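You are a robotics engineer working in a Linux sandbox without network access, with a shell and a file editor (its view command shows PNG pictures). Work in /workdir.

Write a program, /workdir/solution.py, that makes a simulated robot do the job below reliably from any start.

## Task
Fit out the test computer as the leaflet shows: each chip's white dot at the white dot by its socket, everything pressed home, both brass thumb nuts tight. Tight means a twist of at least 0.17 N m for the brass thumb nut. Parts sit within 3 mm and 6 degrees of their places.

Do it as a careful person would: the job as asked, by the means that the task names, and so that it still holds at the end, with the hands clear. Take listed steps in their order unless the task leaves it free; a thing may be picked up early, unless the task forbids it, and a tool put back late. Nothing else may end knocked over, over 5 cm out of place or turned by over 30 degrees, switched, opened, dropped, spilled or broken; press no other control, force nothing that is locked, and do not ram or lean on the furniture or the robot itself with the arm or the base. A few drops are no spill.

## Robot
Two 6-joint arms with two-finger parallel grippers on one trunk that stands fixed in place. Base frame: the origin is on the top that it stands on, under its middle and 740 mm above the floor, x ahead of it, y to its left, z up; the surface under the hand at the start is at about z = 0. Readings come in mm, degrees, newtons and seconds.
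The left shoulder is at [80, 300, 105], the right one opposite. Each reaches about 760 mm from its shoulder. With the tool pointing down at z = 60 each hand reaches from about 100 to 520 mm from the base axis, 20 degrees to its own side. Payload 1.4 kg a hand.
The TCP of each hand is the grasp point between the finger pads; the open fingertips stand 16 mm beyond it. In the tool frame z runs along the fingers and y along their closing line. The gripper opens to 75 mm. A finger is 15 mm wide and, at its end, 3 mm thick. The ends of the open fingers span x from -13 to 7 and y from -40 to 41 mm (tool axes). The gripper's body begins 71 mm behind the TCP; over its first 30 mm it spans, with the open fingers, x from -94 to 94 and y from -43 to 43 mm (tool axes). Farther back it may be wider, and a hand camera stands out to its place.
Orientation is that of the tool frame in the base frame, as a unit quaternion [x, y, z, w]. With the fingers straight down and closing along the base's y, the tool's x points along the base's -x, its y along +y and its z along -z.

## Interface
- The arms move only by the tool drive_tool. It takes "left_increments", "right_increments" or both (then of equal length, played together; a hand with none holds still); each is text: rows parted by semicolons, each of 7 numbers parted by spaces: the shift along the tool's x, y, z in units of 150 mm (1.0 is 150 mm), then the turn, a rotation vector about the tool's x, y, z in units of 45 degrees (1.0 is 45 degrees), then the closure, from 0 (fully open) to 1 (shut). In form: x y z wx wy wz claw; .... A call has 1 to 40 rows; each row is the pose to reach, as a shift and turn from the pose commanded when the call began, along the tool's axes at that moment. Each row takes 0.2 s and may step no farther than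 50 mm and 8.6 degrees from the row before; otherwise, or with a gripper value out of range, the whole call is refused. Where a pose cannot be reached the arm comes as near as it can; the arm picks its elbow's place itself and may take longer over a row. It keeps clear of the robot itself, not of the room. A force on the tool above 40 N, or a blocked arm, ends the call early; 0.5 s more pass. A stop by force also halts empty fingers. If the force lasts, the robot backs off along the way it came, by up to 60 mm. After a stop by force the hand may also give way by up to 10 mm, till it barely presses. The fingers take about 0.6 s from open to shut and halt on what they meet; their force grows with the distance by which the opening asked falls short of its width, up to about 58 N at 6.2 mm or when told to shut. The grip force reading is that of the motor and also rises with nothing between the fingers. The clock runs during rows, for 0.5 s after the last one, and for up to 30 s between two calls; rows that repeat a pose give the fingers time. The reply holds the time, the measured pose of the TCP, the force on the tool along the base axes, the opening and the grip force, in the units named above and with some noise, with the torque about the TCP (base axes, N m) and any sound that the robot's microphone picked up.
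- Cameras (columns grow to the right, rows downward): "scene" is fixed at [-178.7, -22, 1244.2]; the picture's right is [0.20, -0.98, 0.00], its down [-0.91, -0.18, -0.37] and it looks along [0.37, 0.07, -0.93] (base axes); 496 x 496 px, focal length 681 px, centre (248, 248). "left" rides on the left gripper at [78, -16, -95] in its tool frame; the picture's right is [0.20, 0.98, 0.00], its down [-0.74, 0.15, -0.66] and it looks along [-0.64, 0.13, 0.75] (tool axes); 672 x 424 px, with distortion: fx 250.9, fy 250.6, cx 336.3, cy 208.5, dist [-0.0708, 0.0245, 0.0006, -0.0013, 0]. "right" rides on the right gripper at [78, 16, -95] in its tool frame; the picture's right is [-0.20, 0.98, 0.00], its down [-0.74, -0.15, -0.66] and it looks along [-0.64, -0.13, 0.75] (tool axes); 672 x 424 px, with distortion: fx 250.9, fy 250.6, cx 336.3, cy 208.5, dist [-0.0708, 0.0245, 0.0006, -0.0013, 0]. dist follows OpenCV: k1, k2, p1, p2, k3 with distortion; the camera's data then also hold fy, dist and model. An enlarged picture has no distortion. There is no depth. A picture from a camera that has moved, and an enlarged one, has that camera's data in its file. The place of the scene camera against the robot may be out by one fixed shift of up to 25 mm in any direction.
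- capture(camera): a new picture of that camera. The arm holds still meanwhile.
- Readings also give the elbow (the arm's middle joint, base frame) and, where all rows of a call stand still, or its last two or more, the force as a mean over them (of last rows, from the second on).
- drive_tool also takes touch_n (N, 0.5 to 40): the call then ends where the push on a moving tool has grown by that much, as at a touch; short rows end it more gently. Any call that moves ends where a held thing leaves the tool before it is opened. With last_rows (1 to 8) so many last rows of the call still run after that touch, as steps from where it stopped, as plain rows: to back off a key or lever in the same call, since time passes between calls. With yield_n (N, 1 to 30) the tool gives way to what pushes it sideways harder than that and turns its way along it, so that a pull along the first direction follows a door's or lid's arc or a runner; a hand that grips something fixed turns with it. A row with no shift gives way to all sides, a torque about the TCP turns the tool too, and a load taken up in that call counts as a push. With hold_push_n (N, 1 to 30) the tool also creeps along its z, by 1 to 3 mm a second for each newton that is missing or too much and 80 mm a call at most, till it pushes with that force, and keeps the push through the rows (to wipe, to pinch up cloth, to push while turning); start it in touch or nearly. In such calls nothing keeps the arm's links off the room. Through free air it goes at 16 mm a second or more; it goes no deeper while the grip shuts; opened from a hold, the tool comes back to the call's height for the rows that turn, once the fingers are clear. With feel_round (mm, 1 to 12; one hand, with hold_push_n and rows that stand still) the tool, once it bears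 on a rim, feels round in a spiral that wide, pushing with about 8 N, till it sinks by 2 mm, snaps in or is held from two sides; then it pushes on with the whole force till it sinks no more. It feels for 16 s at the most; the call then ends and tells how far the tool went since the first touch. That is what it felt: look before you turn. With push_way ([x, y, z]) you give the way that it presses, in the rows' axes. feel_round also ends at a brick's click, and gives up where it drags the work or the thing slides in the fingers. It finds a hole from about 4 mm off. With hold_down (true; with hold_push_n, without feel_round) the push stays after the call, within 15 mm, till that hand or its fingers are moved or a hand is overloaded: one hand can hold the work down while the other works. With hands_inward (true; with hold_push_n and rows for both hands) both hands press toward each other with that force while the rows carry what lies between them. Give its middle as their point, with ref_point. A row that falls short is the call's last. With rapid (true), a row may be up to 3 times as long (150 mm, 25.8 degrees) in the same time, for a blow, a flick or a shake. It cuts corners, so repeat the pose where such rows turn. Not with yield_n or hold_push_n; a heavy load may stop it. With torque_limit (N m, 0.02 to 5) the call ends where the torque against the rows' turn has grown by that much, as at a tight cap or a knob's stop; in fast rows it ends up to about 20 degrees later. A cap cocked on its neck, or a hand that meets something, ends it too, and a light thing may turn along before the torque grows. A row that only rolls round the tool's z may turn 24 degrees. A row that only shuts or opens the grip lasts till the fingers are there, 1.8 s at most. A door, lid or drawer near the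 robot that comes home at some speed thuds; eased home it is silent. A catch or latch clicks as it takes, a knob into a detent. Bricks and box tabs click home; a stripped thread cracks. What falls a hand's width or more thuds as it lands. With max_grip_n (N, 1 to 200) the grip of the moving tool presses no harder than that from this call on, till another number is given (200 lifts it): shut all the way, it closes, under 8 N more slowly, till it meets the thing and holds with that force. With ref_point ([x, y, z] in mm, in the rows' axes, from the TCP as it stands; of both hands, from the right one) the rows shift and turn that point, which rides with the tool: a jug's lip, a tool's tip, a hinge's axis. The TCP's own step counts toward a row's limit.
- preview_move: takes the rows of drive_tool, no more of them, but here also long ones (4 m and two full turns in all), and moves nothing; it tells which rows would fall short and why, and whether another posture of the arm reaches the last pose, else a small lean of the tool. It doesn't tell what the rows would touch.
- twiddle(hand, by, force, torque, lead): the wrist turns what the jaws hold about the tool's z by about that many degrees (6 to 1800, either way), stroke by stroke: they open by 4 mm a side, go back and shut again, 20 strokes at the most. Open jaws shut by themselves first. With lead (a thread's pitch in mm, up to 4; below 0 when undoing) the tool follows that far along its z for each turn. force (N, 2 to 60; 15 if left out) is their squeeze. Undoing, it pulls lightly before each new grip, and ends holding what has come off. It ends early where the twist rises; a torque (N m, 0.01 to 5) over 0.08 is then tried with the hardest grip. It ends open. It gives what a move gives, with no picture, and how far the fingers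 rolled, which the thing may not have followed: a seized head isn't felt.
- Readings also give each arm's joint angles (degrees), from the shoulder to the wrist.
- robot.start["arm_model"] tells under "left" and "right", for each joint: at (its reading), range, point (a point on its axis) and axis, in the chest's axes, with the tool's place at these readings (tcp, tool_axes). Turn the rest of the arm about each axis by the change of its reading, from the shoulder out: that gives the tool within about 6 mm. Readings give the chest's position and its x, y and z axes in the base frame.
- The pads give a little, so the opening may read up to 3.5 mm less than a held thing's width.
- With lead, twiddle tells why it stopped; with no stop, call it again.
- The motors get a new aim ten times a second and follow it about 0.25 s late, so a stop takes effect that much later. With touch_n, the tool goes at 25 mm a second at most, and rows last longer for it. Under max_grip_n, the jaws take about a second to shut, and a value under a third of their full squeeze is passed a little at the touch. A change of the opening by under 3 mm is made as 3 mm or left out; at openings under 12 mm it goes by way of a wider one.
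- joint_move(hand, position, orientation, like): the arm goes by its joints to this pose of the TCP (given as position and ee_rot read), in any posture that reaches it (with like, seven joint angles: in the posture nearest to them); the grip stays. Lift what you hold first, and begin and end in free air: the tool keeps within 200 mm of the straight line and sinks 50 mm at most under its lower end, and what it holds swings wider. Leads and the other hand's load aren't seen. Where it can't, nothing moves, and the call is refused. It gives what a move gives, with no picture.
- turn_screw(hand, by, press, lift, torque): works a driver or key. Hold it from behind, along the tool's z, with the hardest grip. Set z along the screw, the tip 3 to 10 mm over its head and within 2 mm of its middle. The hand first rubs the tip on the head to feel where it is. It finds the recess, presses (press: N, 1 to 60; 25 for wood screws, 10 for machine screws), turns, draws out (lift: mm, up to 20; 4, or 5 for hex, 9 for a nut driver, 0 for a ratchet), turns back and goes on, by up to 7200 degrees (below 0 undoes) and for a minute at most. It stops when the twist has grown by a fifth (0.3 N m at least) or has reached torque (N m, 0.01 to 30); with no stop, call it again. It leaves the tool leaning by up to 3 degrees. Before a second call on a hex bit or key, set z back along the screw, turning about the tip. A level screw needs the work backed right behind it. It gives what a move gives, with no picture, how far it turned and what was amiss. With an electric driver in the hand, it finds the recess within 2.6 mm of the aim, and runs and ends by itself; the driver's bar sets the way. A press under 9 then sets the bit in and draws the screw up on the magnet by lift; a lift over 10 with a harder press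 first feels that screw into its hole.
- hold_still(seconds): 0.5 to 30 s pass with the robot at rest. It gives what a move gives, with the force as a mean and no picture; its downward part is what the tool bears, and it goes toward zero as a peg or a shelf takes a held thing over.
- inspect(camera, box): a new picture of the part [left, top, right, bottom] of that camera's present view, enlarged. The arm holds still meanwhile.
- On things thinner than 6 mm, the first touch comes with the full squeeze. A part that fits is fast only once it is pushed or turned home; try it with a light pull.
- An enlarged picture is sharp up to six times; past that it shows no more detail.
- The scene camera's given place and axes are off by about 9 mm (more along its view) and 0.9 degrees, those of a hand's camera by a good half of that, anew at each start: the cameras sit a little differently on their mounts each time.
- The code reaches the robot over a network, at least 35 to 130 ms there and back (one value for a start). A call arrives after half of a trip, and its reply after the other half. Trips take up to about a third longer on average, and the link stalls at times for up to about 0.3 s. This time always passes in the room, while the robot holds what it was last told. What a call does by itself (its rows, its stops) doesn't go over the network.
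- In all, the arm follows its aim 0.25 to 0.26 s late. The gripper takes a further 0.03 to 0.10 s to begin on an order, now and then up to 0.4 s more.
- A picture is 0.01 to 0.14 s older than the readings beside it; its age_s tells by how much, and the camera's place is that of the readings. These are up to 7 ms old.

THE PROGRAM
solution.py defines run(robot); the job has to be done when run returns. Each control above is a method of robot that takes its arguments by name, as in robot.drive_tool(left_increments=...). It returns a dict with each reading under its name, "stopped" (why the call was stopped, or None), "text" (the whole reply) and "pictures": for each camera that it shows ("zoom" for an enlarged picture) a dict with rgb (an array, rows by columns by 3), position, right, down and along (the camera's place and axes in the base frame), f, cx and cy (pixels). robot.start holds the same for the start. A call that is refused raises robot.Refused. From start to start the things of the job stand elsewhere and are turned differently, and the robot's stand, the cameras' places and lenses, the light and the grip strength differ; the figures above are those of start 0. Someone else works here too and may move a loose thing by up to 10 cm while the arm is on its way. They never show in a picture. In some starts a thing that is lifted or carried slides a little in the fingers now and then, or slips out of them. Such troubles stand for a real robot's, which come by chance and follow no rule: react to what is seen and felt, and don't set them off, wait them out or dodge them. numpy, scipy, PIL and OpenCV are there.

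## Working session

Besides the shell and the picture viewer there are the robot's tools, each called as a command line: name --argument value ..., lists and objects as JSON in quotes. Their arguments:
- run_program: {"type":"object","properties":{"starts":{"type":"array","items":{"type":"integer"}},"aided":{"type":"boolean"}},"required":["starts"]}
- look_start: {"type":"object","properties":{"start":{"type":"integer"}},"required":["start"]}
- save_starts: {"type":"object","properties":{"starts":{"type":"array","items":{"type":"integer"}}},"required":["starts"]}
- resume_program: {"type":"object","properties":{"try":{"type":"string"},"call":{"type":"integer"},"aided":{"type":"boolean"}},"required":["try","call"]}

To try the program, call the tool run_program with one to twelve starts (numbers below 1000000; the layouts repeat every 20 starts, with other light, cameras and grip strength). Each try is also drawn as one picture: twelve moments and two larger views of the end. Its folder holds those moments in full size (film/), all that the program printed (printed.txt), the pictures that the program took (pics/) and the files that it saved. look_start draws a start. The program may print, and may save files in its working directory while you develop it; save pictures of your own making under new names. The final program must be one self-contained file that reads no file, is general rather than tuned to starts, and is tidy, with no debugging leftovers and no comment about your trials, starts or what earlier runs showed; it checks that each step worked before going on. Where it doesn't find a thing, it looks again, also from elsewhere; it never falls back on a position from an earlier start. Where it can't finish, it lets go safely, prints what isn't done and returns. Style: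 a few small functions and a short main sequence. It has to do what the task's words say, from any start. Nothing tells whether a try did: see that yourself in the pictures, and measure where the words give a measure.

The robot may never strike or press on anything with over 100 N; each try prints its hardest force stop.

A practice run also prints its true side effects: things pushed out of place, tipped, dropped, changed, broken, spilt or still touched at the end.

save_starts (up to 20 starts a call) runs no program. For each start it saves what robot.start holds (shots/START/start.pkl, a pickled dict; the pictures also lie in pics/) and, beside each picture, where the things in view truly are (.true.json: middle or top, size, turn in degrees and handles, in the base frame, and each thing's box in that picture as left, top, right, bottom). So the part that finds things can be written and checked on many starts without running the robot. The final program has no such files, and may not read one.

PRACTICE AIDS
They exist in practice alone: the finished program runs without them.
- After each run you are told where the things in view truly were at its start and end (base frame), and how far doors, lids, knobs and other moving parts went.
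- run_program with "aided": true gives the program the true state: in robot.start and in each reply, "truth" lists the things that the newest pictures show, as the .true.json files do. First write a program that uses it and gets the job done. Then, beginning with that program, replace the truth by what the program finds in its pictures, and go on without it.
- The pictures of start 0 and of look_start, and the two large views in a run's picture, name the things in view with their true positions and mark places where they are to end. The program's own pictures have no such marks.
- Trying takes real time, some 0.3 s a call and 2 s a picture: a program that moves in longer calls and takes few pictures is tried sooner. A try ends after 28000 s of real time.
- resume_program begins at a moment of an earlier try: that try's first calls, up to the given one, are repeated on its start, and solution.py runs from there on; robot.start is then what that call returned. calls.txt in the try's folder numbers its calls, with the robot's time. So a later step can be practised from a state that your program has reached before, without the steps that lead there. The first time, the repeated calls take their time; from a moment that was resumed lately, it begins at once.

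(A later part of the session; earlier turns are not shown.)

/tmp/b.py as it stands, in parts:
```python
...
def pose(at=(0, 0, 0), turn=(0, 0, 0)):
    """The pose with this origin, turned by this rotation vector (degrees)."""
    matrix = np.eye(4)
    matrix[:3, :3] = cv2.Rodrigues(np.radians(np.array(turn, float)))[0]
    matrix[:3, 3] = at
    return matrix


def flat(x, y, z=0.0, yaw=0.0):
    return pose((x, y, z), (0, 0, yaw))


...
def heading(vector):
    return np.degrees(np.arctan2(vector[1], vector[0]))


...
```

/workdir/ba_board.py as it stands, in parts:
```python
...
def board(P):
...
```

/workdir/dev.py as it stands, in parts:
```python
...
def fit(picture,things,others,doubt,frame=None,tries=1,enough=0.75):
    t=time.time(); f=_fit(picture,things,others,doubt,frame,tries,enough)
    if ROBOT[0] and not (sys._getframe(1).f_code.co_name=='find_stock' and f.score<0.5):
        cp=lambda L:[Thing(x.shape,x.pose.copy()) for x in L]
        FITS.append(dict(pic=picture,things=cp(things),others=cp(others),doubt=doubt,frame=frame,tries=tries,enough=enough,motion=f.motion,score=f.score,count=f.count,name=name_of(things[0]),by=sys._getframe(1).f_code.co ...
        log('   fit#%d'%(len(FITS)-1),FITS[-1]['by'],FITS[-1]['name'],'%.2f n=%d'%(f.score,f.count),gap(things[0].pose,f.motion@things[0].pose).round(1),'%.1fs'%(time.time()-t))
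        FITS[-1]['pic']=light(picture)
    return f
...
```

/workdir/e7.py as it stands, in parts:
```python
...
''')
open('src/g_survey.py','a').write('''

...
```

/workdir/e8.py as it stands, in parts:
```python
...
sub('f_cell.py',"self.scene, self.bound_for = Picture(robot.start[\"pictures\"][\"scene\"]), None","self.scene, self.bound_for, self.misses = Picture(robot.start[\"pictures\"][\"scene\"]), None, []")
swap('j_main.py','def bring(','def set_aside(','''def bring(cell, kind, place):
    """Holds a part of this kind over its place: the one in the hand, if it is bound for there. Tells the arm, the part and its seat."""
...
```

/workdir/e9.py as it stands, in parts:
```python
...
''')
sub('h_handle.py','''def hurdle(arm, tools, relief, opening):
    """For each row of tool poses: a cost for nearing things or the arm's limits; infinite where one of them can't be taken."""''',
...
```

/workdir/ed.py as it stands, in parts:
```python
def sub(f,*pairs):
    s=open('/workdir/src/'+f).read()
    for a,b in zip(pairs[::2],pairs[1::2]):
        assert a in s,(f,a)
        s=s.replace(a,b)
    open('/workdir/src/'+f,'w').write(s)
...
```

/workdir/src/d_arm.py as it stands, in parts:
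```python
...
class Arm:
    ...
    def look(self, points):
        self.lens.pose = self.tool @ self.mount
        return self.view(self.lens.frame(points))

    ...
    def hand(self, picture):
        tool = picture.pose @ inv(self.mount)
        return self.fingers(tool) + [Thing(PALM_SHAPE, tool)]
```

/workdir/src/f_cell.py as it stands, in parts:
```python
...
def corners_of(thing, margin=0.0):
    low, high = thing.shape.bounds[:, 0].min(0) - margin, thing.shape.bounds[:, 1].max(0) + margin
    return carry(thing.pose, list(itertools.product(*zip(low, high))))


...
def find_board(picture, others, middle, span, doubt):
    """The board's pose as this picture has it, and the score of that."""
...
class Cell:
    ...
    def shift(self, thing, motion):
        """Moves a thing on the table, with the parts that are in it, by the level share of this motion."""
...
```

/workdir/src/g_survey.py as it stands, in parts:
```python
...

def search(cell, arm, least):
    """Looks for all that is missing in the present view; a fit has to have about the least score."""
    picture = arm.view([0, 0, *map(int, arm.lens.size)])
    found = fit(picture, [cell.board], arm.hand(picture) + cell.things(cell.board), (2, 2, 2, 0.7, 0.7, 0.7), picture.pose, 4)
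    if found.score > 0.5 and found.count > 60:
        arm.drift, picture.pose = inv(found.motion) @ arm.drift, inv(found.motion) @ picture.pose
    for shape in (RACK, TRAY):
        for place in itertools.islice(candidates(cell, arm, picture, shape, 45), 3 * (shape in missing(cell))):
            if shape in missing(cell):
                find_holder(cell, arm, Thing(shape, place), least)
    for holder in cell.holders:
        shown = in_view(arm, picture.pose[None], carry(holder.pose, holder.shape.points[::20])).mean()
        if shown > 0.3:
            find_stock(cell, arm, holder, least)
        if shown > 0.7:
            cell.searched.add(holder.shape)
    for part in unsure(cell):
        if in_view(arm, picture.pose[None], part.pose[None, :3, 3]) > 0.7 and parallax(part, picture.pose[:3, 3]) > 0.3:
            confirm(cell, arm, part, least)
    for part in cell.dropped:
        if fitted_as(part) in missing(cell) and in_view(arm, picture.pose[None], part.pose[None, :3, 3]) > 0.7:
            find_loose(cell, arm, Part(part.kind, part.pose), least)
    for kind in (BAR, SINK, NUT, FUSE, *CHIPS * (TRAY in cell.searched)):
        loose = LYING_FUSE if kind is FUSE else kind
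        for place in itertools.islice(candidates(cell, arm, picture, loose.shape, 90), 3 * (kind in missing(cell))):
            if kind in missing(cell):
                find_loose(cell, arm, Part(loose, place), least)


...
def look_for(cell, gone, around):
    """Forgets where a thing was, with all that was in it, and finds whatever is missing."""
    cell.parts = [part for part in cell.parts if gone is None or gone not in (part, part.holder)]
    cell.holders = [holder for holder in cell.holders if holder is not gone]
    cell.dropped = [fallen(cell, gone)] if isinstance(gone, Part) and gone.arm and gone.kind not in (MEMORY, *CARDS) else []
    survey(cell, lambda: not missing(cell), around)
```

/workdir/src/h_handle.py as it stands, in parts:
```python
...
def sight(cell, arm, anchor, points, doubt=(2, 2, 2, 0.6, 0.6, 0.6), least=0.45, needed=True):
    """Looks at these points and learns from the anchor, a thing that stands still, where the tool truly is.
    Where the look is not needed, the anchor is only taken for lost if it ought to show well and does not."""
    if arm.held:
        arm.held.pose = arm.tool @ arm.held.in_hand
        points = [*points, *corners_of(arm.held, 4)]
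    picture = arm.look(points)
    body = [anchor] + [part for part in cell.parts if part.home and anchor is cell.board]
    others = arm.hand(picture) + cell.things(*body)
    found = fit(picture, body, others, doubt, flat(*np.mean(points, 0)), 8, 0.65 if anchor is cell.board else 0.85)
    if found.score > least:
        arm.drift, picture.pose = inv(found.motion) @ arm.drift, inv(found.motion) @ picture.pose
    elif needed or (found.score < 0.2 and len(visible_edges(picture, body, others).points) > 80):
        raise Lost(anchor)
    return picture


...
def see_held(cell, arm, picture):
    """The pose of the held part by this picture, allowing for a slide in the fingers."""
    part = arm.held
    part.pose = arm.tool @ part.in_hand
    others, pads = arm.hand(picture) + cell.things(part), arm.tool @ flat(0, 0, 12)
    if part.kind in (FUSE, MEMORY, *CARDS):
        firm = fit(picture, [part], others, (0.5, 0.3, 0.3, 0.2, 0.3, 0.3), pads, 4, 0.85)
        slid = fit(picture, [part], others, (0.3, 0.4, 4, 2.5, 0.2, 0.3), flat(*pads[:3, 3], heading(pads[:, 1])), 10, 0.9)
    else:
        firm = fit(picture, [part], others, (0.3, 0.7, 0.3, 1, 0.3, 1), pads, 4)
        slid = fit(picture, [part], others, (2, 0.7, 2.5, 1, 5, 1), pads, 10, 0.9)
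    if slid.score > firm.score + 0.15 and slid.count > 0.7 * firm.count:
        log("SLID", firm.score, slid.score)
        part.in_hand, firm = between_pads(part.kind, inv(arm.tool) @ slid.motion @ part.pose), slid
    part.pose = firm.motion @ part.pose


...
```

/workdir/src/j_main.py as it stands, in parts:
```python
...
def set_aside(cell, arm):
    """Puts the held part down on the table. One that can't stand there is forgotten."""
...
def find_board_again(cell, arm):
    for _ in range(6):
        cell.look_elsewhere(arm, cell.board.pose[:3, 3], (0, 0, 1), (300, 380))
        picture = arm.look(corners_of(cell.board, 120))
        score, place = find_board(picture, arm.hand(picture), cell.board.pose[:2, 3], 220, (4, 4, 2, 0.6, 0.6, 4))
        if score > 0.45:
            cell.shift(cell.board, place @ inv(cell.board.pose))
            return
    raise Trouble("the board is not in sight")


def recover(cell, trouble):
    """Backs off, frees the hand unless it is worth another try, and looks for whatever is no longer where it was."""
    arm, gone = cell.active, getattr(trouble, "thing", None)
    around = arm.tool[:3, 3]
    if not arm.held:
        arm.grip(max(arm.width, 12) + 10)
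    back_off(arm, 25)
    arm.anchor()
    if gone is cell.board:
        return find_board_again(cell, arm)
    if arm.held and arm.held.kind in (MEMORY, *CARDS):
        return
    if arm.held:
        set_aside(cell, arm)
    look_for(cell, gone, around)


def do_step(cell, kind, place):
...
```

```bash
cd /workdir; cat src/d_arm.py src/e_plan.py; cat dev.py | head -150; cat t82.py
```

```text
# ---------------------------------------------------------------- the arms

class Trouble(Exception):
    """A step did not work."""


class Lost(Trouble):
    """A thing is not where it was thought to be."""

    def __init__(self, thing):
        super().__init__(f"the {thing.kind.name if isinstance(thing, Part) else 'board, tray or rack'} is not where it was")
        self.thing = thing


SHOULDER, UPPER_ARM, FOREARM, ELBOW_BEND, WRIST_DROP, HAND = (20, 105), 264.0, 252.3, 13.72, 73.9, (44.05, 0, 166.1)
JOINTS = [0, 1, 3, 4, 5, 6]
OPENING = 75.0
FRICTION = np.array([0.17, 0.33, 0.25, 0.25, 0.3, 0.2])
STIFFNESS = np.array([85, 85, 85, 10, 10, 10]) * 1e3


def reachable(joints):
    if np.isnan(joints).any():
        raise Trouble("a place is out of reach")
    return joints


class Arm:
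    """An arm with its hand camera. Poses that go in and out are true ones, as far as it is calibrated."""

    def __init__(self, robot, side):
        self.robot, self.side = robot, side
        model = robot.start["arm_model"][side]
        self.foot = complex(*model["point"][0][:2])
        self.limits = np.array(model["range"])[JOINTS]
        self.offsets, self.camera_error, self.calibrated = np.zeros(6), np.eye(4), False
        self.opening, self.held, self.held_width = OPENING, None, 0.0
        self.lag, self.tint, self.drift = np.zeros(6), 1.0, np.eye(4)
        self.read(robot.start)
        self.told, self.adrift = self.forward(self.joints), False
        self.lens = Picture(robot.start["pictures"][side])
        self.nominal_mount = inv(self.told) @ self.lens.pose

    def links(self, joints):
        """Elbow, wrist, centre of the hand's joints and the motor beside it, for each set of joint angles."""
        swing, upper, fore, pitch = np.radians(np.moveaxis(joints, -1, 0)[:4])
        spans = [UPPER_ARM * np.exp(1j * upper), FOREARM * np.exp(1j * (upper + fore - np.radians(ELBOW_BEND))),
                 WRIST_DROP * np.exp(1j * (upper + fore + pitch)), -65j * np.exp(1j * (upper + fore + pitch))]
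        plane = SHOULDER[1] + 1j * SHOULDER[0] + np.cumsum(spans, 0)
        ground = self.foot + plane.imag * np.exp(-1j * swing)
        return np.stack([ground.real, ground.imag, plane.real], -1)

    def forward(self, joints):
        q = np.reshape(joints, (-1, 6))
        turn = (Rotation.from_euler("ZY", np.c_[-q[:, 0], q[:, 1:4].sum(1)], degrees=True)
                * Rotation.from_euler("XZ", np.c_[90 - q[:, 4], -q[:, 5]], degrees=True))
        tools = np.tile(np.eye(4), (len(q), 1, 1))
        tools[:, :3, :3], tools[:, :3, 3] = turn.as_matrix(), self.links(q)[2] + turn.apply(HAND)
        return tools.reshape(np.shape(joints)[:-1] + (4, 4))

    def inverse(self, tools):
        """Joint angles for each tool pose; NaN where it is too far away."""
        t = np.reshape(tools, (-1, 4, 4))
        centre = t[:, :3, 3] - t[:, :3, :3] @ HAND
        ground = centre[:, 0] + 1j * centre[:, 1] - self.foot
        turn = Rotation.from_rotvec(np.outer(-np.angle(ground), (0, 0, 1))) * Rotation.from_matrix(t[:, :3, :3])
        pitch, yaw, roll = turn.as_euler("YXZ").T
        pitch %= 2 * np.pi
        span = centre[:, 2] - SHOULDER[1] + 1j * (abs(ground) - SHOULDER[0]) - WRIST_DROP * np.exp(1j * pitch)
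        with np.errstate(invalid="ignore"):
            bend = np.arccos((abs(span) ** 2 - UPPER_ARM ** 2 - FOREARM ** 2) / (2 * UPPER_ARM * FOREARM))
            upper = np.angle(span / (UPPER_ARM + FOREARM * np.exp(1j * bend)))
        q = np.degrees([-np.angle(ground), upper, bend, pitch - upper - bend, -yaw, -roll]).T
        return (q + (0, 0, ELBOW_BEND, -ELBOW_BEND, 90, 0)).reshape(np.shape(tools)[:-2] + (6,))

    def slack(self, joints):
        """Degrees left to the nearest limit, for true joint angles."""
        read = joints - self.offsets
        left = np.minimum(read - self.limits[:, 0], self.limits[:, 1] - read).min(-1)
        return np.nan_to_num(np.minimum(left, joints[..., 2] - 2 * ELBOW_BEND), nan=-90)

    @property
    def tool(self):
        return self.drift @ self.forward(self.joints + self.offsets)

    def aim(self, tool):
        """What the motors read when the tool truly has this pose, near the present one."""
        return reachable(self.inverse(inv(self.drift) @ tool)) - self.offsets

    @property
    def mount(self):
        return self.nominal_mount @ self.camera_error

    def read(self, reply):
        tool = pose(reply[f"{self.side}_position"], Rotation.from_quat(reply[f"{self.side}_ee_rot"]).as_rotvec(degrees=True))
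        self.joints, self.width = self.inverse(tool), reply[f"{self.side}_grip_width"]
        self.force, self.reply = np.array(reply[f"{self.side}_force"]), reply
        self.twist = reply[f"{self.side}_wrist_torque"][2]

    def drive(self, path, **options):
        """Plays a path of joint angles, as the motors read them. Tells whether it ran to its end."""
        tools = self.forward(np.array(path))
        for first in range(0, len(tools), 40):
            steps = inv(self.told) @ tools[first:first + 40]
            rows = [np.r_[step[:3, 3] / 150, turn_of(step) / 45, 1 - self.opening / OPENING] for step in steps]
            text = ";".join(" ".join(f"{value:.5f}" for value in row) for row in rows)
            self.read(self.robot.drive_tool(**{f"{self.side}_increments": text}, **options))
            stopped = self.reply["stopped"] or "out of reach" in self.reply["text"]
            self.told = self.forward(self.joints) if self.reply["stopped"] else self.told @ steps[-1]
            if stopped or self.adrift:
                self.anchor()
            if self.held and self.width < 0.7 * self.held_width - 0.35:
                part, self.held = self.held, None
                part.pose = self.tool @ part.in_hand
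                raise Lost(part)
            if stopped:
                return False
        return True

    def anchor(self):
        """After a move that fell short, the command is not known exactly: it is set anew, to where the arm is."""
        tool, self.adrift = self.forward(self.joints), True
        position, orientation, like = (self.reply[f"{self.side}_{name}"] for name in ("position", "ee_rot", "joint angles"))
        with contextlib.suppress(self.robot.Refused):
            self.read(self.robot.joint_move(hand=self.side, position=position, orientation=orientation, like=like))
            self.told, self.adrift = tool, False

    def sweep(self, stops, stride=35.0):
        """Rows that go by the joints from the present command through these stops, with a pause at each."""
        path = [self.inverse(self.told)]
        for stop in stops:
            for count in itertools.count(1):
                rows = np.linspace(path[-1], stop, count + 1)
                tools = self.forward(rows)
                turns = Rotation.from_matrix((inv(tools[:-1]) @ tools[1:])[:, :3, :3]).magnitude()
                if norm(np.diff(tools[:, :3, 3], axis=0), axis=1).max() < stride and np.degrees(turns.max()) < 7.5:
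                    break
            path += [*rows[1:], stop]
        return path[1:]

    def slide(self, shift, stride=4.0):
        """Moves the command in a straight line by this shift."""
        count = int(norm(shift) / stride) + 1
        line = [pose(np.multiply(shift, k / count)) @ self.told for k in [*range(1, count + 1), count]]
        return self.drive(reachable(self.inverse(line)))

    def strain(self, joints, force, point):
        """By how much each joint has to be told beyond its place to push down with this force at this point of the tool."""
        heights = (self.forward(joints + self.offsets + np.r_[np.zeros((1, 6)), 1e-3 * np.eye(6)]) @ np.r_[point, 1])[:, 2]
        return np.degrees(np.degrees((heights[0] - heights[1:]) / 1e-3) * force / STIFFNESS)

    def follow(self, tools, force=0):
        """Goes through these poses, which lie near the present one and near each other, bearing down with this force."""
        stops = [stop + self.lag + self.strain(stop, force, (0, 0, 10)) for stop in self.aim(np.array(tools))]
        return self.drive(self.sweep(stops[:1], 4) + [*stops[1:], stops[-1]])

    def press(self, force, point):
        """Pushes straight down at this point of the tool, and eases off again."""
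        rest, strain = self.inverse(self.told), self.strain(self.joints, force - max(self.force[2] - 8, 0), point)
        beyond = norm(gap(self.told, self.forward(rest + strain))[:3])
        self.drive(self.sweep([rest + strain * 200 / max(beyond, 200)], 4))
        self.drive(self.sweep([rest], 10))

    def grip(self, opening, force=200):
        self.opening = float(np.clip(opening, 0, OPENING))
        self.drive([self.inverse(self.told)] * 6, max_grip_n=force)

    def settle(self, tool, points=((0, 0, 16),), within=0.6, tries=5, rise=5):
        """Comes down onto a pose, again and again till these points of the tool are within so much of their places.

        Each joint always arrives from the same side, so that its friction can be made up for."""
        goal = self.aim(tool)
        lifted = self.aim(raised(tool, rise)) - goal
        side = np.where(lifted > (0.05, 0.2, 0.05, 0.05, 0.05, 0.05), 1, -1)
        run_up = side * np.maximum(abs(lifted), 2 * FRICTION + (0.2, 0.6, 0.4, 0.3, 0.2, 0.2))
        for attempt in range(tries):
            aim = goal + self.lag - side * FRICTION
            if not self.drive(self.sweep([aim + run_up]) + [aim + run_up * share for share in (0.6, 0.3, 0.1, 0, 0)]):
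                raise Trouble("the hand met something")
            self.lag = np.clip(self.lag + 0.6 * (goal - self.joints), -1.5, 1.5)
            miss = carry(self.tool, points) - carry(tool, points)
            if norm(miss * (1, 1, 0.4), axis=1).max() < within * (1 + 0.1 * attempt):
                return

    def view(self, box):
        """An enlarged picture of this box of the camera's view."""
        picture = Picture(self.robot.inspect(camera=self.side, box=box)["pictures"]["zoom"], self.tint)
        picture.pose = self.tool @ self.mount
        return picture

    def look(self, points):
        self.lens.pose = self.tool @ self.mount
        return self.view(self.lens.frame(points))

    def glance(self, joints, points):
        """An enlarged picture of these points from a posture nearby, to which the way is clear."""
        rest = self.inverse(self.told)
        self.drive(self.sweep([joints - self.offsets]))
        picture = self.look(points)
        self.drive(self.sweep([rest]))
        return picture

    def fingers(self, tool):
        return [Thing(FINGERS[side], tool @ flat(0, side * max(self.width, 0) / 2)) for side in (-1, 1)]

    def tip_height(self, tool):
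        return carry(tool, list(itertools.product((7, -5), (-self.width / 2, self.width / 2), (16,))))[:, 2].min()

    def hand(self, picture):
        tool = picture.pose @ inv(self.mount)
        return self.fingers(tool) + [Thing(PALM_SHAPE, tool)]


# ---------------------------------------------------------------- keeping clear

MARGINS = np.array([1, 4, 12, 42])
MAP_CORNER, MAP_SIZE = np.array([-300, -700]), (1100, 1700)
TUCKED = (-20, 85, 70)
PARKED = np.array([0, *TUCKED, 90, 0.0])
SHOWING, WATCHING = np.array([42, 15, 70, 80, 90, 0.0]), np.array([-45, -20, 85, 78, 90, 0.0])    # for the left arm to show, the right to watch
TIP_SKIN = {side: skin(finger(side)[:1], 2) for side in (-1, 1)}
FINGER_SKIN = {side: skin([(np.concatenate([corners for corners, _ in finger(side)[1:]]), BLACK)], 7) for side in (-1, 1)}
BODY_SKIN = skin(PALM + WRIST, 8)
# The left hand's core and one of its fingers, as the robot itself keeps them off its bases and arms.
CORE_SKIN = skin([box(71, -19, -117, -84, 27, 8, BLACK), box(-46, 0, -90, -74, 82, 63, BLACK)], 20)
JAW_SKIN = skin([box(-42, 8, -67, -51, 83, 15, BLACK), box(-18, 1.5, -27, -8, 32, 3, BLACK)], 20)


class Relief:
    """The height of whatever stands on the table, widened by each of the margins."""

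    def __init__(self, things):
        solids = [carry(thing.pose, corners) for thing in things for corners in thing.shape.corners]
        heights = np.zeros(MAP_SIZE, np.float32)
        for corners in sorted(solids, key=lambda corners: corners[:, 2].max()):
            outline = cv2.convexHull(np.rint(16 * (corners[:, :2] - MAP_CORNER)[:, ::-1]).astype(np.int32))
            cv2.fillConvexPoly(heights, outline, corners[:, 2].max(), shift=4)
        self.maps = np.array([cv2.dilate(heights, np.ones((2 * m - 1,) * 2, np.uint8)) + m - 1 for m in MARGINS])

    def intrusion(self, points, level):
        """How deep the deepest of each set of points lies within the margin of that level."""
        x, y = np.moveaxis(np.clip(np.rint(points[..., :2] - MAP_CORNER).astype(int), 0, np.subtract(MAP_SIZE, 1)), -1, 0)
        return np.maximum(self.maps[level, x, y] - points[..., 2], 0).max(-1)


def distance(points, a, b):
    """From the nearest of each set of points to the line from a to b."""
    share = np.clip(((points - a) * (b - a)).sum(-1) / ((b - a) ** 2).sum(-1), 0, 1)
    return norm(points - a - share[..., None] * (b - a), axis=-1).min(-1)


def placed(tools, points):
    return points @ tools[:, :3, :3].transpose(0, 2, 1) + tools[:, None, :3, 3]


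def elbow_room(arm, joints, opening):
    """For each set of true joint angles: by how much the hand stays off the bases and its own upper arm, truly and as read."""
    jaw, both = JAW_SKIN + (0, opening / 2, 0), np.r_[joints, joints - arm.offsets]
    hand = placed(arm.forward(both), np.r_[CORE_SKIN, jaw, jaw * (1, -1, 1)] * (1, np.sign(arm.foot.imag), 1))
    ground = arm.foot + 22 * np.exp(-1j * np.radians(both[:, :1]))
    shoulder = np.stack([ground.real, ground.imag, np.full(ground.shape, SHOULDER[1])], -1)
    room = [norm(np.maximum(abs(abs(hand) - (58, 300, 0)) - (39, 102, 61), 0), axis=2).min(1) - 7,
            norm(hand - shoulder, axis=2).min(1) - 54, distance(hand, shoulder, arm.links(both)[0][:, None]) - 38]
    return np.reshape(room, (6, -1)).min(0)


def intrusion(arm, joints, relief, opening, load=None, wide=False):
    """For each set of true joint angles: how deep hand, load or arm reach into the relief, or into the room
    that is kept round this arm and round the other one, which is parked. Fingertips and load count five times."""
    tools, (elbow, wrist, centre, motor) = arm.forward(joints), arm.links(joints)
    tips, rest = (np.concatenate([part[side] + (0, side * opening / 2, 0) for side in (-1, 1)]) for part in (TIP_SKIN, FINGER_SKIN))
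    fine, hand = placed(tools, tips if load is None else np.r_[tips, load]), placed(tools, np.r_[rest, BODY_SKIN])
    bones = np.stack([elbow + (0, 33, 0), *np.linspace(elbow, wrist, 5), centre, motor], 1)
    depths = [5 * relief.intrusion(fine, np.where(wide, 2, 0)[..., None]), relief.intrusion(hand, np.where(wide, 2, 1)[..., None]),
              relief.intrusion(bones, 3), np.where(wide, 12, 1) - elbow_room(arm, joints, opening)]
    other = np.array([*[(arm.foot.real, arm.foot.imag, z) for z in (0, SHOULDER[1])], *arm.links(PARKED)[:3],
                      *carry(arm.forward(PARKED), [(40, 0, -100), (0, 0, 0)])]) * (1, -1, 1)
    for a, b in zip(other, other[1:]):
        depths += [78 - distance(hand[:, ::12], a, b), 120 - distance(bones, a, b)]
    return np.max(depths, 0)


def lifted(arm, tools, height):
    """Tool poses raised by this height; close to the arm's base they also draw away from it, between the fingers."""
    out, along = (tools[..., :3, 3] - (arm.foot.real, arm.foot.imag, 0)) * (1, 1, 0), np.cross(tools[..., :3, 1], (0, 0, 1))
    radius, moved = norm(out, axis=-1), np.array(tools)
    moved[..., :3, 3] += height * (along * ((along * out).sum(-1) / radius * np.clip((150 - radius) / 40, 0, 1))[..., None] + (0, 0, 1))
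    return moved


def above(arm, joints, height):
    """The posture that lifts the tool by this height, as nearly as the joints allow."""
    higher = arm.inverse(lifted(arm, arm.forward(joints), height))
    higher = np.where(np.isnan(higher).any(-1, keepdims=True), joints - (0, height / 8, 0, 0, 0, 0), higher)
    return np.clip(higher, arm.limits[:, 0] + arm.offsets + 2, arm.limits[:, 1] + arm.offsets - 2)


def detours(arm, joints):
    """Ways out from a posture, each a list of stops: straight up, then folded back, swung aside or tucked in high."""
    ways = []
    for higher in [joints] + [above(arm, joints, height) for height in (25, 60, 110)]:
        ways += [[higher], [higher, higher - (0, 12, 0, 0, 0, 0)], [higher, np.r_[joints[0], TUCKED, joints[4:]]]]
    aside = [[higher, higher + (swing, 0, 0, 0, 0, 0), np.r_[joints[0] + swing, TUCKED, joints[4:]]] for swing in (-25, 25)]
    return ways + aside + [[higher, np.r_[joints[0], TUCKED, 90, 0]]]


def route(arm, goal, relief, load=None):
    """Stops, as true joint angles, on a clear way to the goal."""
    start, opening = arm.joints + arm.offsets, max(arm.width, arm.opening)
    ends = arm.forward(np.array([start, goal]))[:, :3, 3]

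    @functools.cache
    def fault(a, b):
        joints = np.linspace(a, b, int(abs(np.subtract(b, a) * (1, 1, 1, 0.6, 0.5, 0.4)).max() / 1.5) + 2)
        away = norm(arm.forward(joints)[:, None, :3, 3] - ends, axis=2).min(1)
        near = np.minimum(intrusion(arm, joints, relief, opening, load, away > 45), 4)[away > 6].sum()
        return near and near / 20 + np.minimum(intrusion(arm, joints, relief, opening, load), 4)[away > 6].sum()

    ways = [[start, *out, *back[::-1], goal] for out in detours(arm, start) for back in detours(arm, goal)]
    least, best = 8 + 8 * min(intrusion(arm, start[None], relief, arm.width, load)[0], 4), None
    for way in sorted(ways, key=lambda way: abs(np.diff(way, axis=0))[:, :4].max(1).sum()):
        legs = [(tuple(a), tuple(b)) for a, b in zip(way, way[1:]) if abs(b - a).max() > 1e-6]
        if all(total < least for total in itertools.accumulate(fault(*leg) for leg in legs)):
            least, best = sum(fault(*leg) for leg in legs), [np.array(b) for _, b in legs]
            if least == 0:
                break
    if best is None:
        raise Trouble("there is no clear way")
    return best or [goal]


def viewpoints(arm, target, distances, relief):
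    """True joint angles from which the camera sees the target above the fingers, and its lines of sight."""
    sight, tools = arm.mount[:3, :3] @ (0, -0.243, 0.97), []
    for bearing, dip, bank, reach in itertools.product(range(0, 360, 20), (40, 55, 70, 85), (-20, 0, 20), distances):
        tool = flat(0, 0, 0, bearing) @ pose(turn=(bank, 0, 0)) @ pose(turn=(0, 180 + dip - 63, 0))
        tool[:3, 3] = target - tool[:3, :3] @ (arm.mount[:3, 3] + reach * sight)
        tools.append(tool)
    joints = arm.inverse(np.array(tools))
    rows = np.flatnonzero(arm.slack(joints) > 4)
    rows = rows[intrusion(arm, joints[rows], relief, OPENING, wide=True) == 0] if len(rows) else rows
    return joints[rows], np.array(tools)[rows, :3, :3] @ sight


def back_off(arm, height):
    arm.drive(arm.sweep([above(arm, arm.inverse(arm.told), height)], 4))
"""development harness: wraps the robot, logs every fit"""
import core, io, traceback
from core import *
G=core.__dict__
def shape_names():
    return _shape_names()
@functools.cache
def _shape_names():
    N={}
    for k,v in G.items():
        if isinstance(v,(Shape,G.get('Kind',Shape))): N[id(v)]=(k,)
        if hasattr(v,'shape') and isinstance(v.shape,Shape): N[id(v.shape)]=(k,'shape')
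        if k in('FINGERS','CARDS','COVER'):
            for kk,vv in (enumerate(v.values()) if k=='COVER' else v.items() if isinstance(v,dict) else enumerate(v)):
                N[id(vv)]=(k,'[]',kk)
                if hasattr(vv,'shape'): N[id(vv.shape)]=(k,'[]s',kk)
    return N
class Pk(pickle.Pickler):
    def __init__(s,f): super().__init__(f); s.N=shape_names()
    def persistent_id(s,o):
        if isinstance(o,Robot): return ('robot',)
        if type(o).__name__=='Picture' and not getattr(o,'_raw',0): return ('pic',getattr(o,'call',0),getattr(o,'cam','left'),o.pose,o.given,getattr(o,'tint',1.0))
        return s.N.get(id(o))
class Un(pickle.Unpickler):
    def __init__(s,f,run,robot=None): super().__init__(f); s.run=run; s.robot=robot; s.cache={}
    def persistent_load(s,p):
        if p[0]=='robot': return s.robot
        if p[0]=='pic': return LazyPic(s.run,*p[1:]) if s.robot is None else LazyPic(s.run,*p[1:]).get()
        v=G[p[0]]
        if p[0]=='COVER': v=list(v.values())
        return v if len(p)==1 else v.shape if p[1]=='shape' else v[p[2]] if p[1]=='[]' else v[p[2]].shape
@functools.cache
def pic_index(run): return [(f[:-5]+'.png',json.load(open(f))) for f in sorted(glob.glob(f'{run}/pics/*_*.json')) if 'true' not in f]
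def pic_file(run,cam,given,call):
    if not call:
        f=f'{run}/pics/000_{cam}.png'
        return f if os.path.exists(f) else sorted(glob.glob(f"/workdir/runs/*_start{run.split('_start')[1]}/pics/000_{cam}.png"))[0]
    L=[(f,d) for f,d in pic_index(run) if f.endswith(cam+'.png') and abs(np.array(d['position'])-given[:3,3]).max()<.01 and abs(np.array(d['along'])-given[:3,2]).max()<2e-4]
    if isinstance(call,tuple): L=[(f,d) for f,d in L if (d['f'],d['cx'],d['cy'],d.get('age_s'))==call[1:]]
    if not L:
        for other in sorted(glob.glob(f"/workdir/runs/*_start{run.split('_start')[1]}"))[::-1]:
            if os.path.basename(other)<os.path.basename(run): return pic_file(other,cam,given,call)
    return L[0][0]
class LazyPic:
    def __init__(s,*a): s.a=a; s.call=a[1]
    def get(s):
        run,call,cam,P,given,tint=s.a; f=pic_file(run,cam,given,call)
        d=json.load(open(f[:-4]+'.json')); d['rgb']=cv2.imread(f)[...,::-1].copy(); p=Picture(d,tint); p.pose,p.given=P,given; p.call,p.cam,p.tint=call,cam,tint; return p
def dump(o,f):
    with open(f,'wb') as h: Pk(h).dump(o)
def undump(run,f,robot=None): return Un(open(f'{run}/{f}','rb'),run,robot).load()
class Robot:
    def __init__(s,r): s.r=r; s.start=r.start; s.Refused=r.Refused; s.n=0; s.p=0; s.t=0; s.real=0; s.truth=r.start.get('truth')
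    def __getattr__(s,name):
        def call(**kw):
            t=time.time(); s.n+=1; s.p+=1+(name=='inspect'); o=getattr(s.r,name)(**kw); s.real+=time.time()-t; s.t=o.get('t',s.t); s.last=o
            for c,p in o.get('pictures',{}).items(): p['call'],p['cam']=(s.n,p['f'],p['cx'],p['cy'],p.get('age_s')),c
            if o.get('truth'): s.truth=o['truth']
            if o.get('stopped') or 'out of reach' in o.get('text','') or (name in ('twiddle',) or 'feel_round' in kw) or any(w in o.get('text','') for w in ('ound','crack','thud')):
                log('  REPLY',name,{k:v for k,v in kw.items() if 'incr' not in k},'|',o.get('stopped'),'|',' / '.join(l for l in o['text'].split('\n') if not any(l.strip().startswith(w) for w in SKIP))[:420])
            return o
        return call
SKIP=('t:','left_','right_','chest','stopped')
ROBOT=[None]; FITS=[]
def log(*a): R=ROBOT[0]; out('%4d %6.0f'%(R.n,R.t) if R else '',*a)
G['log']=log
_init=Picture.__init__
def init(s,data,tint=1.0):
    _init(s,data,tint); s.given=s.pose; s.call=data.get('call',0); s.cam=data.get('cam','scene' if data['rgb'].shape[1]==496 else 'left'); s.tint=tint
Picture.__init__=init
_fit=fit
def name_of(t): return getattr(getattr(t,'kind',None),'name',None) or (shape_names().get(id(t.shape)) or ('?',))[0]
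def fit(picture,things,others,doubt,frame=None,tries=1,enough=0.75):
    t=time.time(); f=_fit(picture,things,others,doubt,frame,tries,enough)
    if ROBOT[0] and not (sys._getframe(1).f_code.co_name=='find_stock' and f.score<0.5):
        cp=lambda L:[Thing(x.shape,x.pose.copy()) for x in L]
        FITS.append(dict(pic=picture,things=cp(things),others=cp(others),doubt=doubt,frame=frame,tries=tries,enough=enough,motion=f.motion,score=f.score,count=f.count,name=name_of(things[0]),by=sys._getframe(1).f_code.co_name))
        log('   fit#%d'%(len(FITS)-1),FITS[-1]['by'],FITS[-1]['name'],'%.2f n=%d'%(f.score,f.count),gap(things[0].pose,f.motion@things[0].pose).round(1),'%.1fs'%(time.time()-t))
        FITS[-1]['pic']=light(picture)
    return f
_seated=seated_pose; SEATED=[]
def seated_pose(views,part,seat):
    r=_seated(views,part,seat)
    if ROBOT[0]:
        cp=lambda L:[Thing(x.shape,x.pose.copy()) for x in L]
        if len(views)==2: SEATED.append(None)
        SEATED[-1]=([(light(p),cp(o)) for p,o in views],part.kind,seat,r,truth(part.kind.name.split()[0].lower()))
        FITS.append(dict(pic=light(views[-1][0]),things=[Thing(part.shape,seat)],others=cp(views[-1][1]),doubt=None,frame=None,tries=0,enough=0,motion=r[0]@inv(seat),score=r[1],count=0,name=part.kind.name,by='seated'))
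        log('   fit#%d'%(len(FITS)-1),'seated',len(SEATED)-1)
    return r
G['seated_pose']=seated_pose
def log_views(views,part,f):
    if ROBOT[0]:
        cp=lambda L:[Thing(x.shape,x.pose.copy()) for x in L]
        for p,o in views:
            FITS.append(dict(pic=light(p),things=cp([part]),others=cp(o),doubt=None,frame=None,tries=0,enough=0,motion=f.motion,score=f.score,count=f.count,name=part.kind.name,by='joint'))
            log('   fit#%d'%(len(FITS)-1),'joint %.2f n=%d'%(f.score,f.count))
G['log_views']=log_views
def light(p):
    q=Picture.__new__(Picture); q.__dict__={k:v for k,v in p.__dict__.items() if k not in('log','rgb')}; return q
G['fit']=fit
CELL=[None]; _cinit=Cell.__init__
def cinit(s,*a): _cinit(s,*a); CELL[0]=s
Cell.__init__=cinit
_route=route
def route(arm,goal,relief,load=None):
    try: return _route(arm,goal,relief,load)
    except Trouble: log('NO ROUTE',arm.side,arm.joints+arm.offsets,goal); raise
G['route']=route
DRIVES=[]; _drive=Arm.drive
def drive(s,path,**kw):
    ok=_drive(s,path,**kw); DRIVES.append(dict(n=ROBOT[0].n,side=s.side,told=s.inverse(s.told),joints=s.joints,force=s.force,torque=np.array(s.reply[s.side+'_wrist_torque']),kw=kw,ok=ok,offsets=s.offsets.copy())); held_truth(s); return ok
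Arm.drive=drive
LASTH=[None]
def held_truth(a):
    p=a.held
    if not p or not ROBOT[0].truth: LASTH[0]=None; return
    P=a.forward(a.joints+a.offsets); c=carry(P@p.in_hand,(p.kind.shape.bounds[:,0].min(0)+p.kind.shape.bounds[:,1].max(0))/2)
    T=[t for t in ROBOT[0].truth if p.kind.name.split()[0].lower() in t['name'] and norm(t['centre']-c)<40 and 'holder' not in t['name'] and 'rack' not in t['name']]
    if T:
        t=min(T,key=lambda t:norm(t['centre']-c)); log('      held',(t['centre']-c).round(0),'tilt',t['tilt'],'est %.0f'%np.degrees(np.arccos((P@p.in_hand)[2,2])),'w',a.width,'F',a.force)
def truth(name):
    return [(t['centre'],t['foot_top_z'],t['yaw'],t['tilt']) for t in (ROBOT[0].truth or []) if name in t['name']]
G['truth']=truth
def checkpoint(): dump(CELL[0],'cell_%d.pkl'%ROBOT[0].n); log('CHECKPOINT')
def resume(robot,run,n):
    run='/workdir/runs/'+run; robot.n=n; cell=CELL[0]=undump(run,'cell_%d.pkl'%n,robot)
    cell.misses=[]; cell.searched=getattr(cell,'searched',set()); cell.dropped=[]; cell.setbacks=0; cell.chance=np.random.default_rng(0)
    for p in cell.parts: p.home=p.holder is cell.board
    for a in cell.arms: a.read(robot.start); a.drift=getattr(a,'drift',np.eye(4)); a.adrift=False
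    return cell
def side_view(cell,arm,name):
    other=cell.arms[arm is cell.arms[0]]; part=arm.held
    T=flat(270,-110 if arm.side=='right' else 110,135)@pose(turn=(0,170,0)); cell.travel(arm,arm.inverse(T)); part.pose=arm.tool@part.in_hand
    target=carry(part.pose,(0,0,part.kind.height/3)); J,st=viewpoints(other,target,(260,),Relief(cell.things(part)+[Thing(ROOM,cell.board.pose)])); C=other.forward(J)@other.mount
    k=np.argmax(abs((C[:,:3,3]-target)@part.pose[:3,1])/norm(C[:,:3,3]-target,axis=1)-norm(C[:,:3,3]-target,axis=1)/1000)
    home=other.inverse(other.told); other.drive(other.sweep([J[k]-other.offsets])); p=other.look(corners_of(part,20)); dump((light(p),part,arm.fingers(arm.tool)),name+'.pkl'); other.drive(other.sweep([home]))
def harness(robot,body):
    R=ROBOT[0]=Robot(robot); t=time.time(); c=time.process_time()
    try: body(R)
    except Exception: s=traceback.format_exc(); log(s); print(s[-700:])
    finally:
        dump(FITS,'fits.pkl'); dump(DRIVES,'drives.pkl'); dump(SEATED,'seated.pkl'); dump(CELL[0],'cell.pkl'); print('calls',R.n,'robot s %.0f real %.0f (in calls %.0f) cpu %.0f'%(R.t,time.time()-t,R.real,time.process_time()-c))
def show(run,idx,cols=3,size=(560,354),crop=False,f='/workdir/v/a.png',refit=False):
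    F=undump(run,'fits.pkl'); ims=[]
    for i in idx:
        d=F[i]; p=d['pic'].get(); m,s=d['motion'],d['score']
        if refit: r=_fit(p,d['things'],d['others'],d['doubt'],d['frame'],d['tries'],d['enough']); m,s=r.motion,r.score
        ims.append(label(overlay(p,[Thing(t.shape,m@t.pose) for t in d['things']],d['others'],2 if size[0]>680 or crop else 1,crop),f"#{i} c{p.call[0] if p.call else 0} {d['name']} {s:.2f}"))
    sheet(ims,cols,f,size)
from dev import *
def big(run,idx,k=4,cols=None):
    run=glob.glob('/workdir/runs/'+run)[0]; ims=[]
    for i in idx:
        d=fits_of(run)[i]; p=d['pic'].get(); T=[Thing(t.shape,d['motion']@t.pose) for t in d['things']]
        px=p.pixels(corners_of(T[0],6)); a=np.clip(px.min(0),0,p.size).astype(int); b=np.clip(px.max(0),0,p.size).astype(int)
        raw=cv2.resize(p.rgb[...,::-1],None,fx=k,fy=k,interpolation=cv2.INTER_CUBIC); raw=(255*(raw/255)**0.7).astype(np.uint8)
        e=visible_edges(p,T,d['others'],1500); q,n,off,st=edge_evidence(p,e,e.points,e.tangents,1)
        for (u,v),g in zip(q,st.max(1)): cv2.circle(raw,(int((u+.5)*k),int((v+.5)*k)),1,(0,255,255) if g>.2 else (0,0,255),-1)
        ims.append(label(raw[a[1]*k:b[1]*k,a[0]*k:b[0]*k],'#%d %.2f'%(i,d['score'])))
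    sheet(ims,cols or len(ims))
if __name__=='__main__': big(sys.argv[1],[int(a) for a in sys.argv[3:]],int(sys.argv[2]))
```

```bash
cd /workdir; cat > e1.py <<'EOF'
from ed import *
sub('h_handle.py', """        slid = fit(picture, [part], others, (0.3, 0.4, 4, 2.5, 0.2, 0.3), flat(*pads[:3, 3], heading(pads[:, 1])), 10, 0.9)
""", """        play = (0.3, 0.4, 0.8 if part.kind is FUSE else 4, 2.5, 0.2, 0.3)
        slid = fit(picture, [part], others, play, flat(*pads[:3, 3], heading(pads[:, 1])), 10, 0.9)
""")
sub('g_survey.py', '''def search(cell, arm, least):''', '''def relocate_board(cell, arm, picture):
    """Looks for the board in this picture, round where it was. Tells whether it is found."""
    score, place = find_board(picture, arm.hand(picture), cell.board.pose[:2, 3], 220, (4, 4, 2, 0.6, 0.6, 4))
    if score > 0.45:
        cell.shift(cell.board, place @ inv(cell.board.pose))
    return score > 0.45


def search(cell, arm, least):''',
"""        arm.drift, picture.pose = inv(found.motion) @ arm.drift, inv(found.motion) @ picture.pose
    for shape in (RACK, TRAY):""", """        arm.drift, picture.pose = inv(found.motion) @ arm.drift, inv(found.motion) @ picture.pose
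    elif found.score < 0.3 and found.count > 200:
        relocate_board(cell, arm, picture)
    for shape in (RACK, TRAY):""")
sub('j_main.py', """        picture = arm.look(corners_of(cell.board, 120))
        score, place = find_board(picture, arm.hand(picture), cell.board.pose[:2, 3], 220, (4, 4, 2, 0.6, 0.6, 4))
        if score > 0.45:
            cell.shift(cell.board, place @ inv(cell.board.pose))
            return
""", """        if relocate_board(cell, arm, arm.look(corners_of(cell.board, 120))):
            return
""", '''def recover(cell, trouble):''', '''def left_at_seat(cell, gone):
    """Whether this is a part that stands upright in a slot and has left the fingers right at its seat, so that it may be in it."""
    return (isinstance(gone, Part) and gone.kind in (FUSE, MEMORY, *CARDS) and gone.holder is None and gone.place is not None
            and norm(gap(gone.pose, cell.board.pose @ gone.place)[:3]) < 30)


def recover(cell, trouble):''', """    if gone is cell.board:
        return find_board_again(cell, arm)
    if arm.held and arm.held.kind in (MEMORY, *CARDS):
        return
    if arm.held:
        set_aside(cell, arm)
    look_for(cell, gone, around)
""", """    if gone is cell.board:
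        find_board_again(cell, arm)
    elif left_at_seat(cell, gone):
        gone.holder, gone.placed = cell.board, True
    elif not (arm.held and arm.held.kind in (MEMORY, *CARDS)):
        if arm.held:
            set_aside(cell, arm)
        look_for(cell, gone, around)
""")
EOF
python e1.py; cat ed.py; sed -n 150,220p dev.py; ls runs | tail -30 | tr '\n' ' '; grep -n "fuse" runs/075_start112/printed.txt | head -5; ls runs/075_start112
```

```text
def sub(f,*pairs):
    s=open('/workdir/src/'+f).read()
    for a,b in zip(pairs[::2],pairs[1::2]):
        assert a in s,(f,a)
        s=s.replace(a,b)
    open('/workdir/src/'+f,'w').write(s)
def swap(f,start,end,new):
    s=open('/workdir/src/'+f).read(); a=s.index(start); b=s.index(end,a) if end else len(s)
    open('/workdir/src/'+f,'w').write(s[:a]+new+s[b:])
    sheet(ims,cols,f,size)
def true_pose(t):
    c=np.array(t['centre']); return flat(c[0],c[1],t['foot_top_z'][0],t['yaw'])
KINDS={'processor chip':PROCESSOR,'video chip':VIDEO,'test rom chip':ROM,'clock chip':CLOCK,'heat sink':SINK,'blade fuse':FUSE,'memory module':MEMORY,'red plug-in card':CARDS[0],'yellow plug-in card':CARDS[1],'blue plug-in card':CARDS[2],'card clamp bar':BAR,'brass thumb nut':NUT}
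def setup6(robot,arms=('left',)):
    cell=Cell(robot); cell.board.pose=find_board(cell.scene,[],(300,100),450,(10,10,.3,.1,.1,4))[1]
    for arm in cell.arms:
        if arm.side in arms:
            cell.calibrate(arm)
            if len(arms)>1: park(cell,arm)
    C=cell.board.pose@inv(flat(315,30,0,-90))@flat(0,2)
    return parts6(cell)
def parts6(cell):
    C=cell.board.pose@inv(flat(315,30,0,-90))@flat(0,2)
    tray,rack=cell.holders=[Thing(TRAY,C@flat(248,262,0,-93)@flat(6.5,23.7)),Thing(RACK,C@flat(240,-208,0,-89)@flat(2.5,0))]
    L=[(PROCESSOR,flat(203,226,11.5,-93)),(VIDEO,flat(295,262,11.5,87)),(ROM,flat(251,290,11.5,-93)),(ROM,flat(207,300,11.5,87)),(CLOCK,flat(248,222,11.5,-93)),(SINK,flat(459,330,0,49)),(BAR,flat(451,63,0,92)),(NUT,flat(456,-52)),(NUT,flat(434,-195))]
    L+=[(LYING_FUSE,flat(x,y,0,a+90)@flat(-8.3,0)) for x,y,a in ((151,112,65),(147,27,143))]
    cell.parts=[Part(k,C@T,tray if i<5 else None) for i,(k,T) in enumerate(L)]
    cell.parts+=[Part(MEMORY,rack.pose@pose((0,-95+28*k,7.5),(2,0,0)),rack) for k in range(4)]+[Part(CARDS[c],rack.pose@pose((0,25+34*k,7.5),(1.5,0,0)),rack) for k,c in enumerate((0,2,1))]
    return cell
def park(cell,arm): cell.travel(arm,np.array([0,-20,85,70,90,0.]))
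def show2(items,cols=4,size=(500,316),crop=True):
    ims=[]
    for run,i in items:
        run=glob.glob(f'/workdir/runs/{run}')[0]; d=fits_of(run)[i]; p=d['pic'].get()
        im=overlay(p,[Thing(t.shape,d['motion']@t.pose) for t in d['things']],d['others'],2 if crop else 1,crop)
        k=min(size[0]/im.shape[1],size[1]/im.shape[0]); ims.append(label(cv2.resize(im,None,fx=k,fy=k,interpolation=cv2.INTER_AREA if k<1 else cv2.INTER_CUBIC),f"{run.split('start')[1]}#{i} {d['name']} {d['score']:.2f}"))
    sheet(ims,cols)
@functools.cache
def fits_of(run): return undump(run,'fits.pkl')
072_start87 072_start88 072_start89 072_start90 072_start91 073_start100 073_start101 073_start102 073_start103 073_start92 073_start93 073_start94 073_start95 073_start96 073_start97 073_start98 073_start99 074_start93 075_start104 075_start105 075_start106 075_start107 075_start108 075_start109 075_start110 075_start111 075_start112 075_start113 075_start114 075_start115 calls.txt
cell.pkl
cell_1008.pkl
cell_106.pkl
cell_1188.pkl
cell_1315.pkl
cell_143.pkl
cell_181.pkl
cell_213.pkl
cell_250.pkl
cell_279.pkl
cell_342.pkl
cell_650.pkl
cell_701.pkl
cell_738.pkl
cell_774.pkl
cell_806.pkl
cell_845.pkl
cell_885.pkl
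cell_925.pkl
cell_970.pkl
drives.pkl
film
film.png
fits.pkl
log.txt
pics
printed.txt
seated.pkl
solution.py
```

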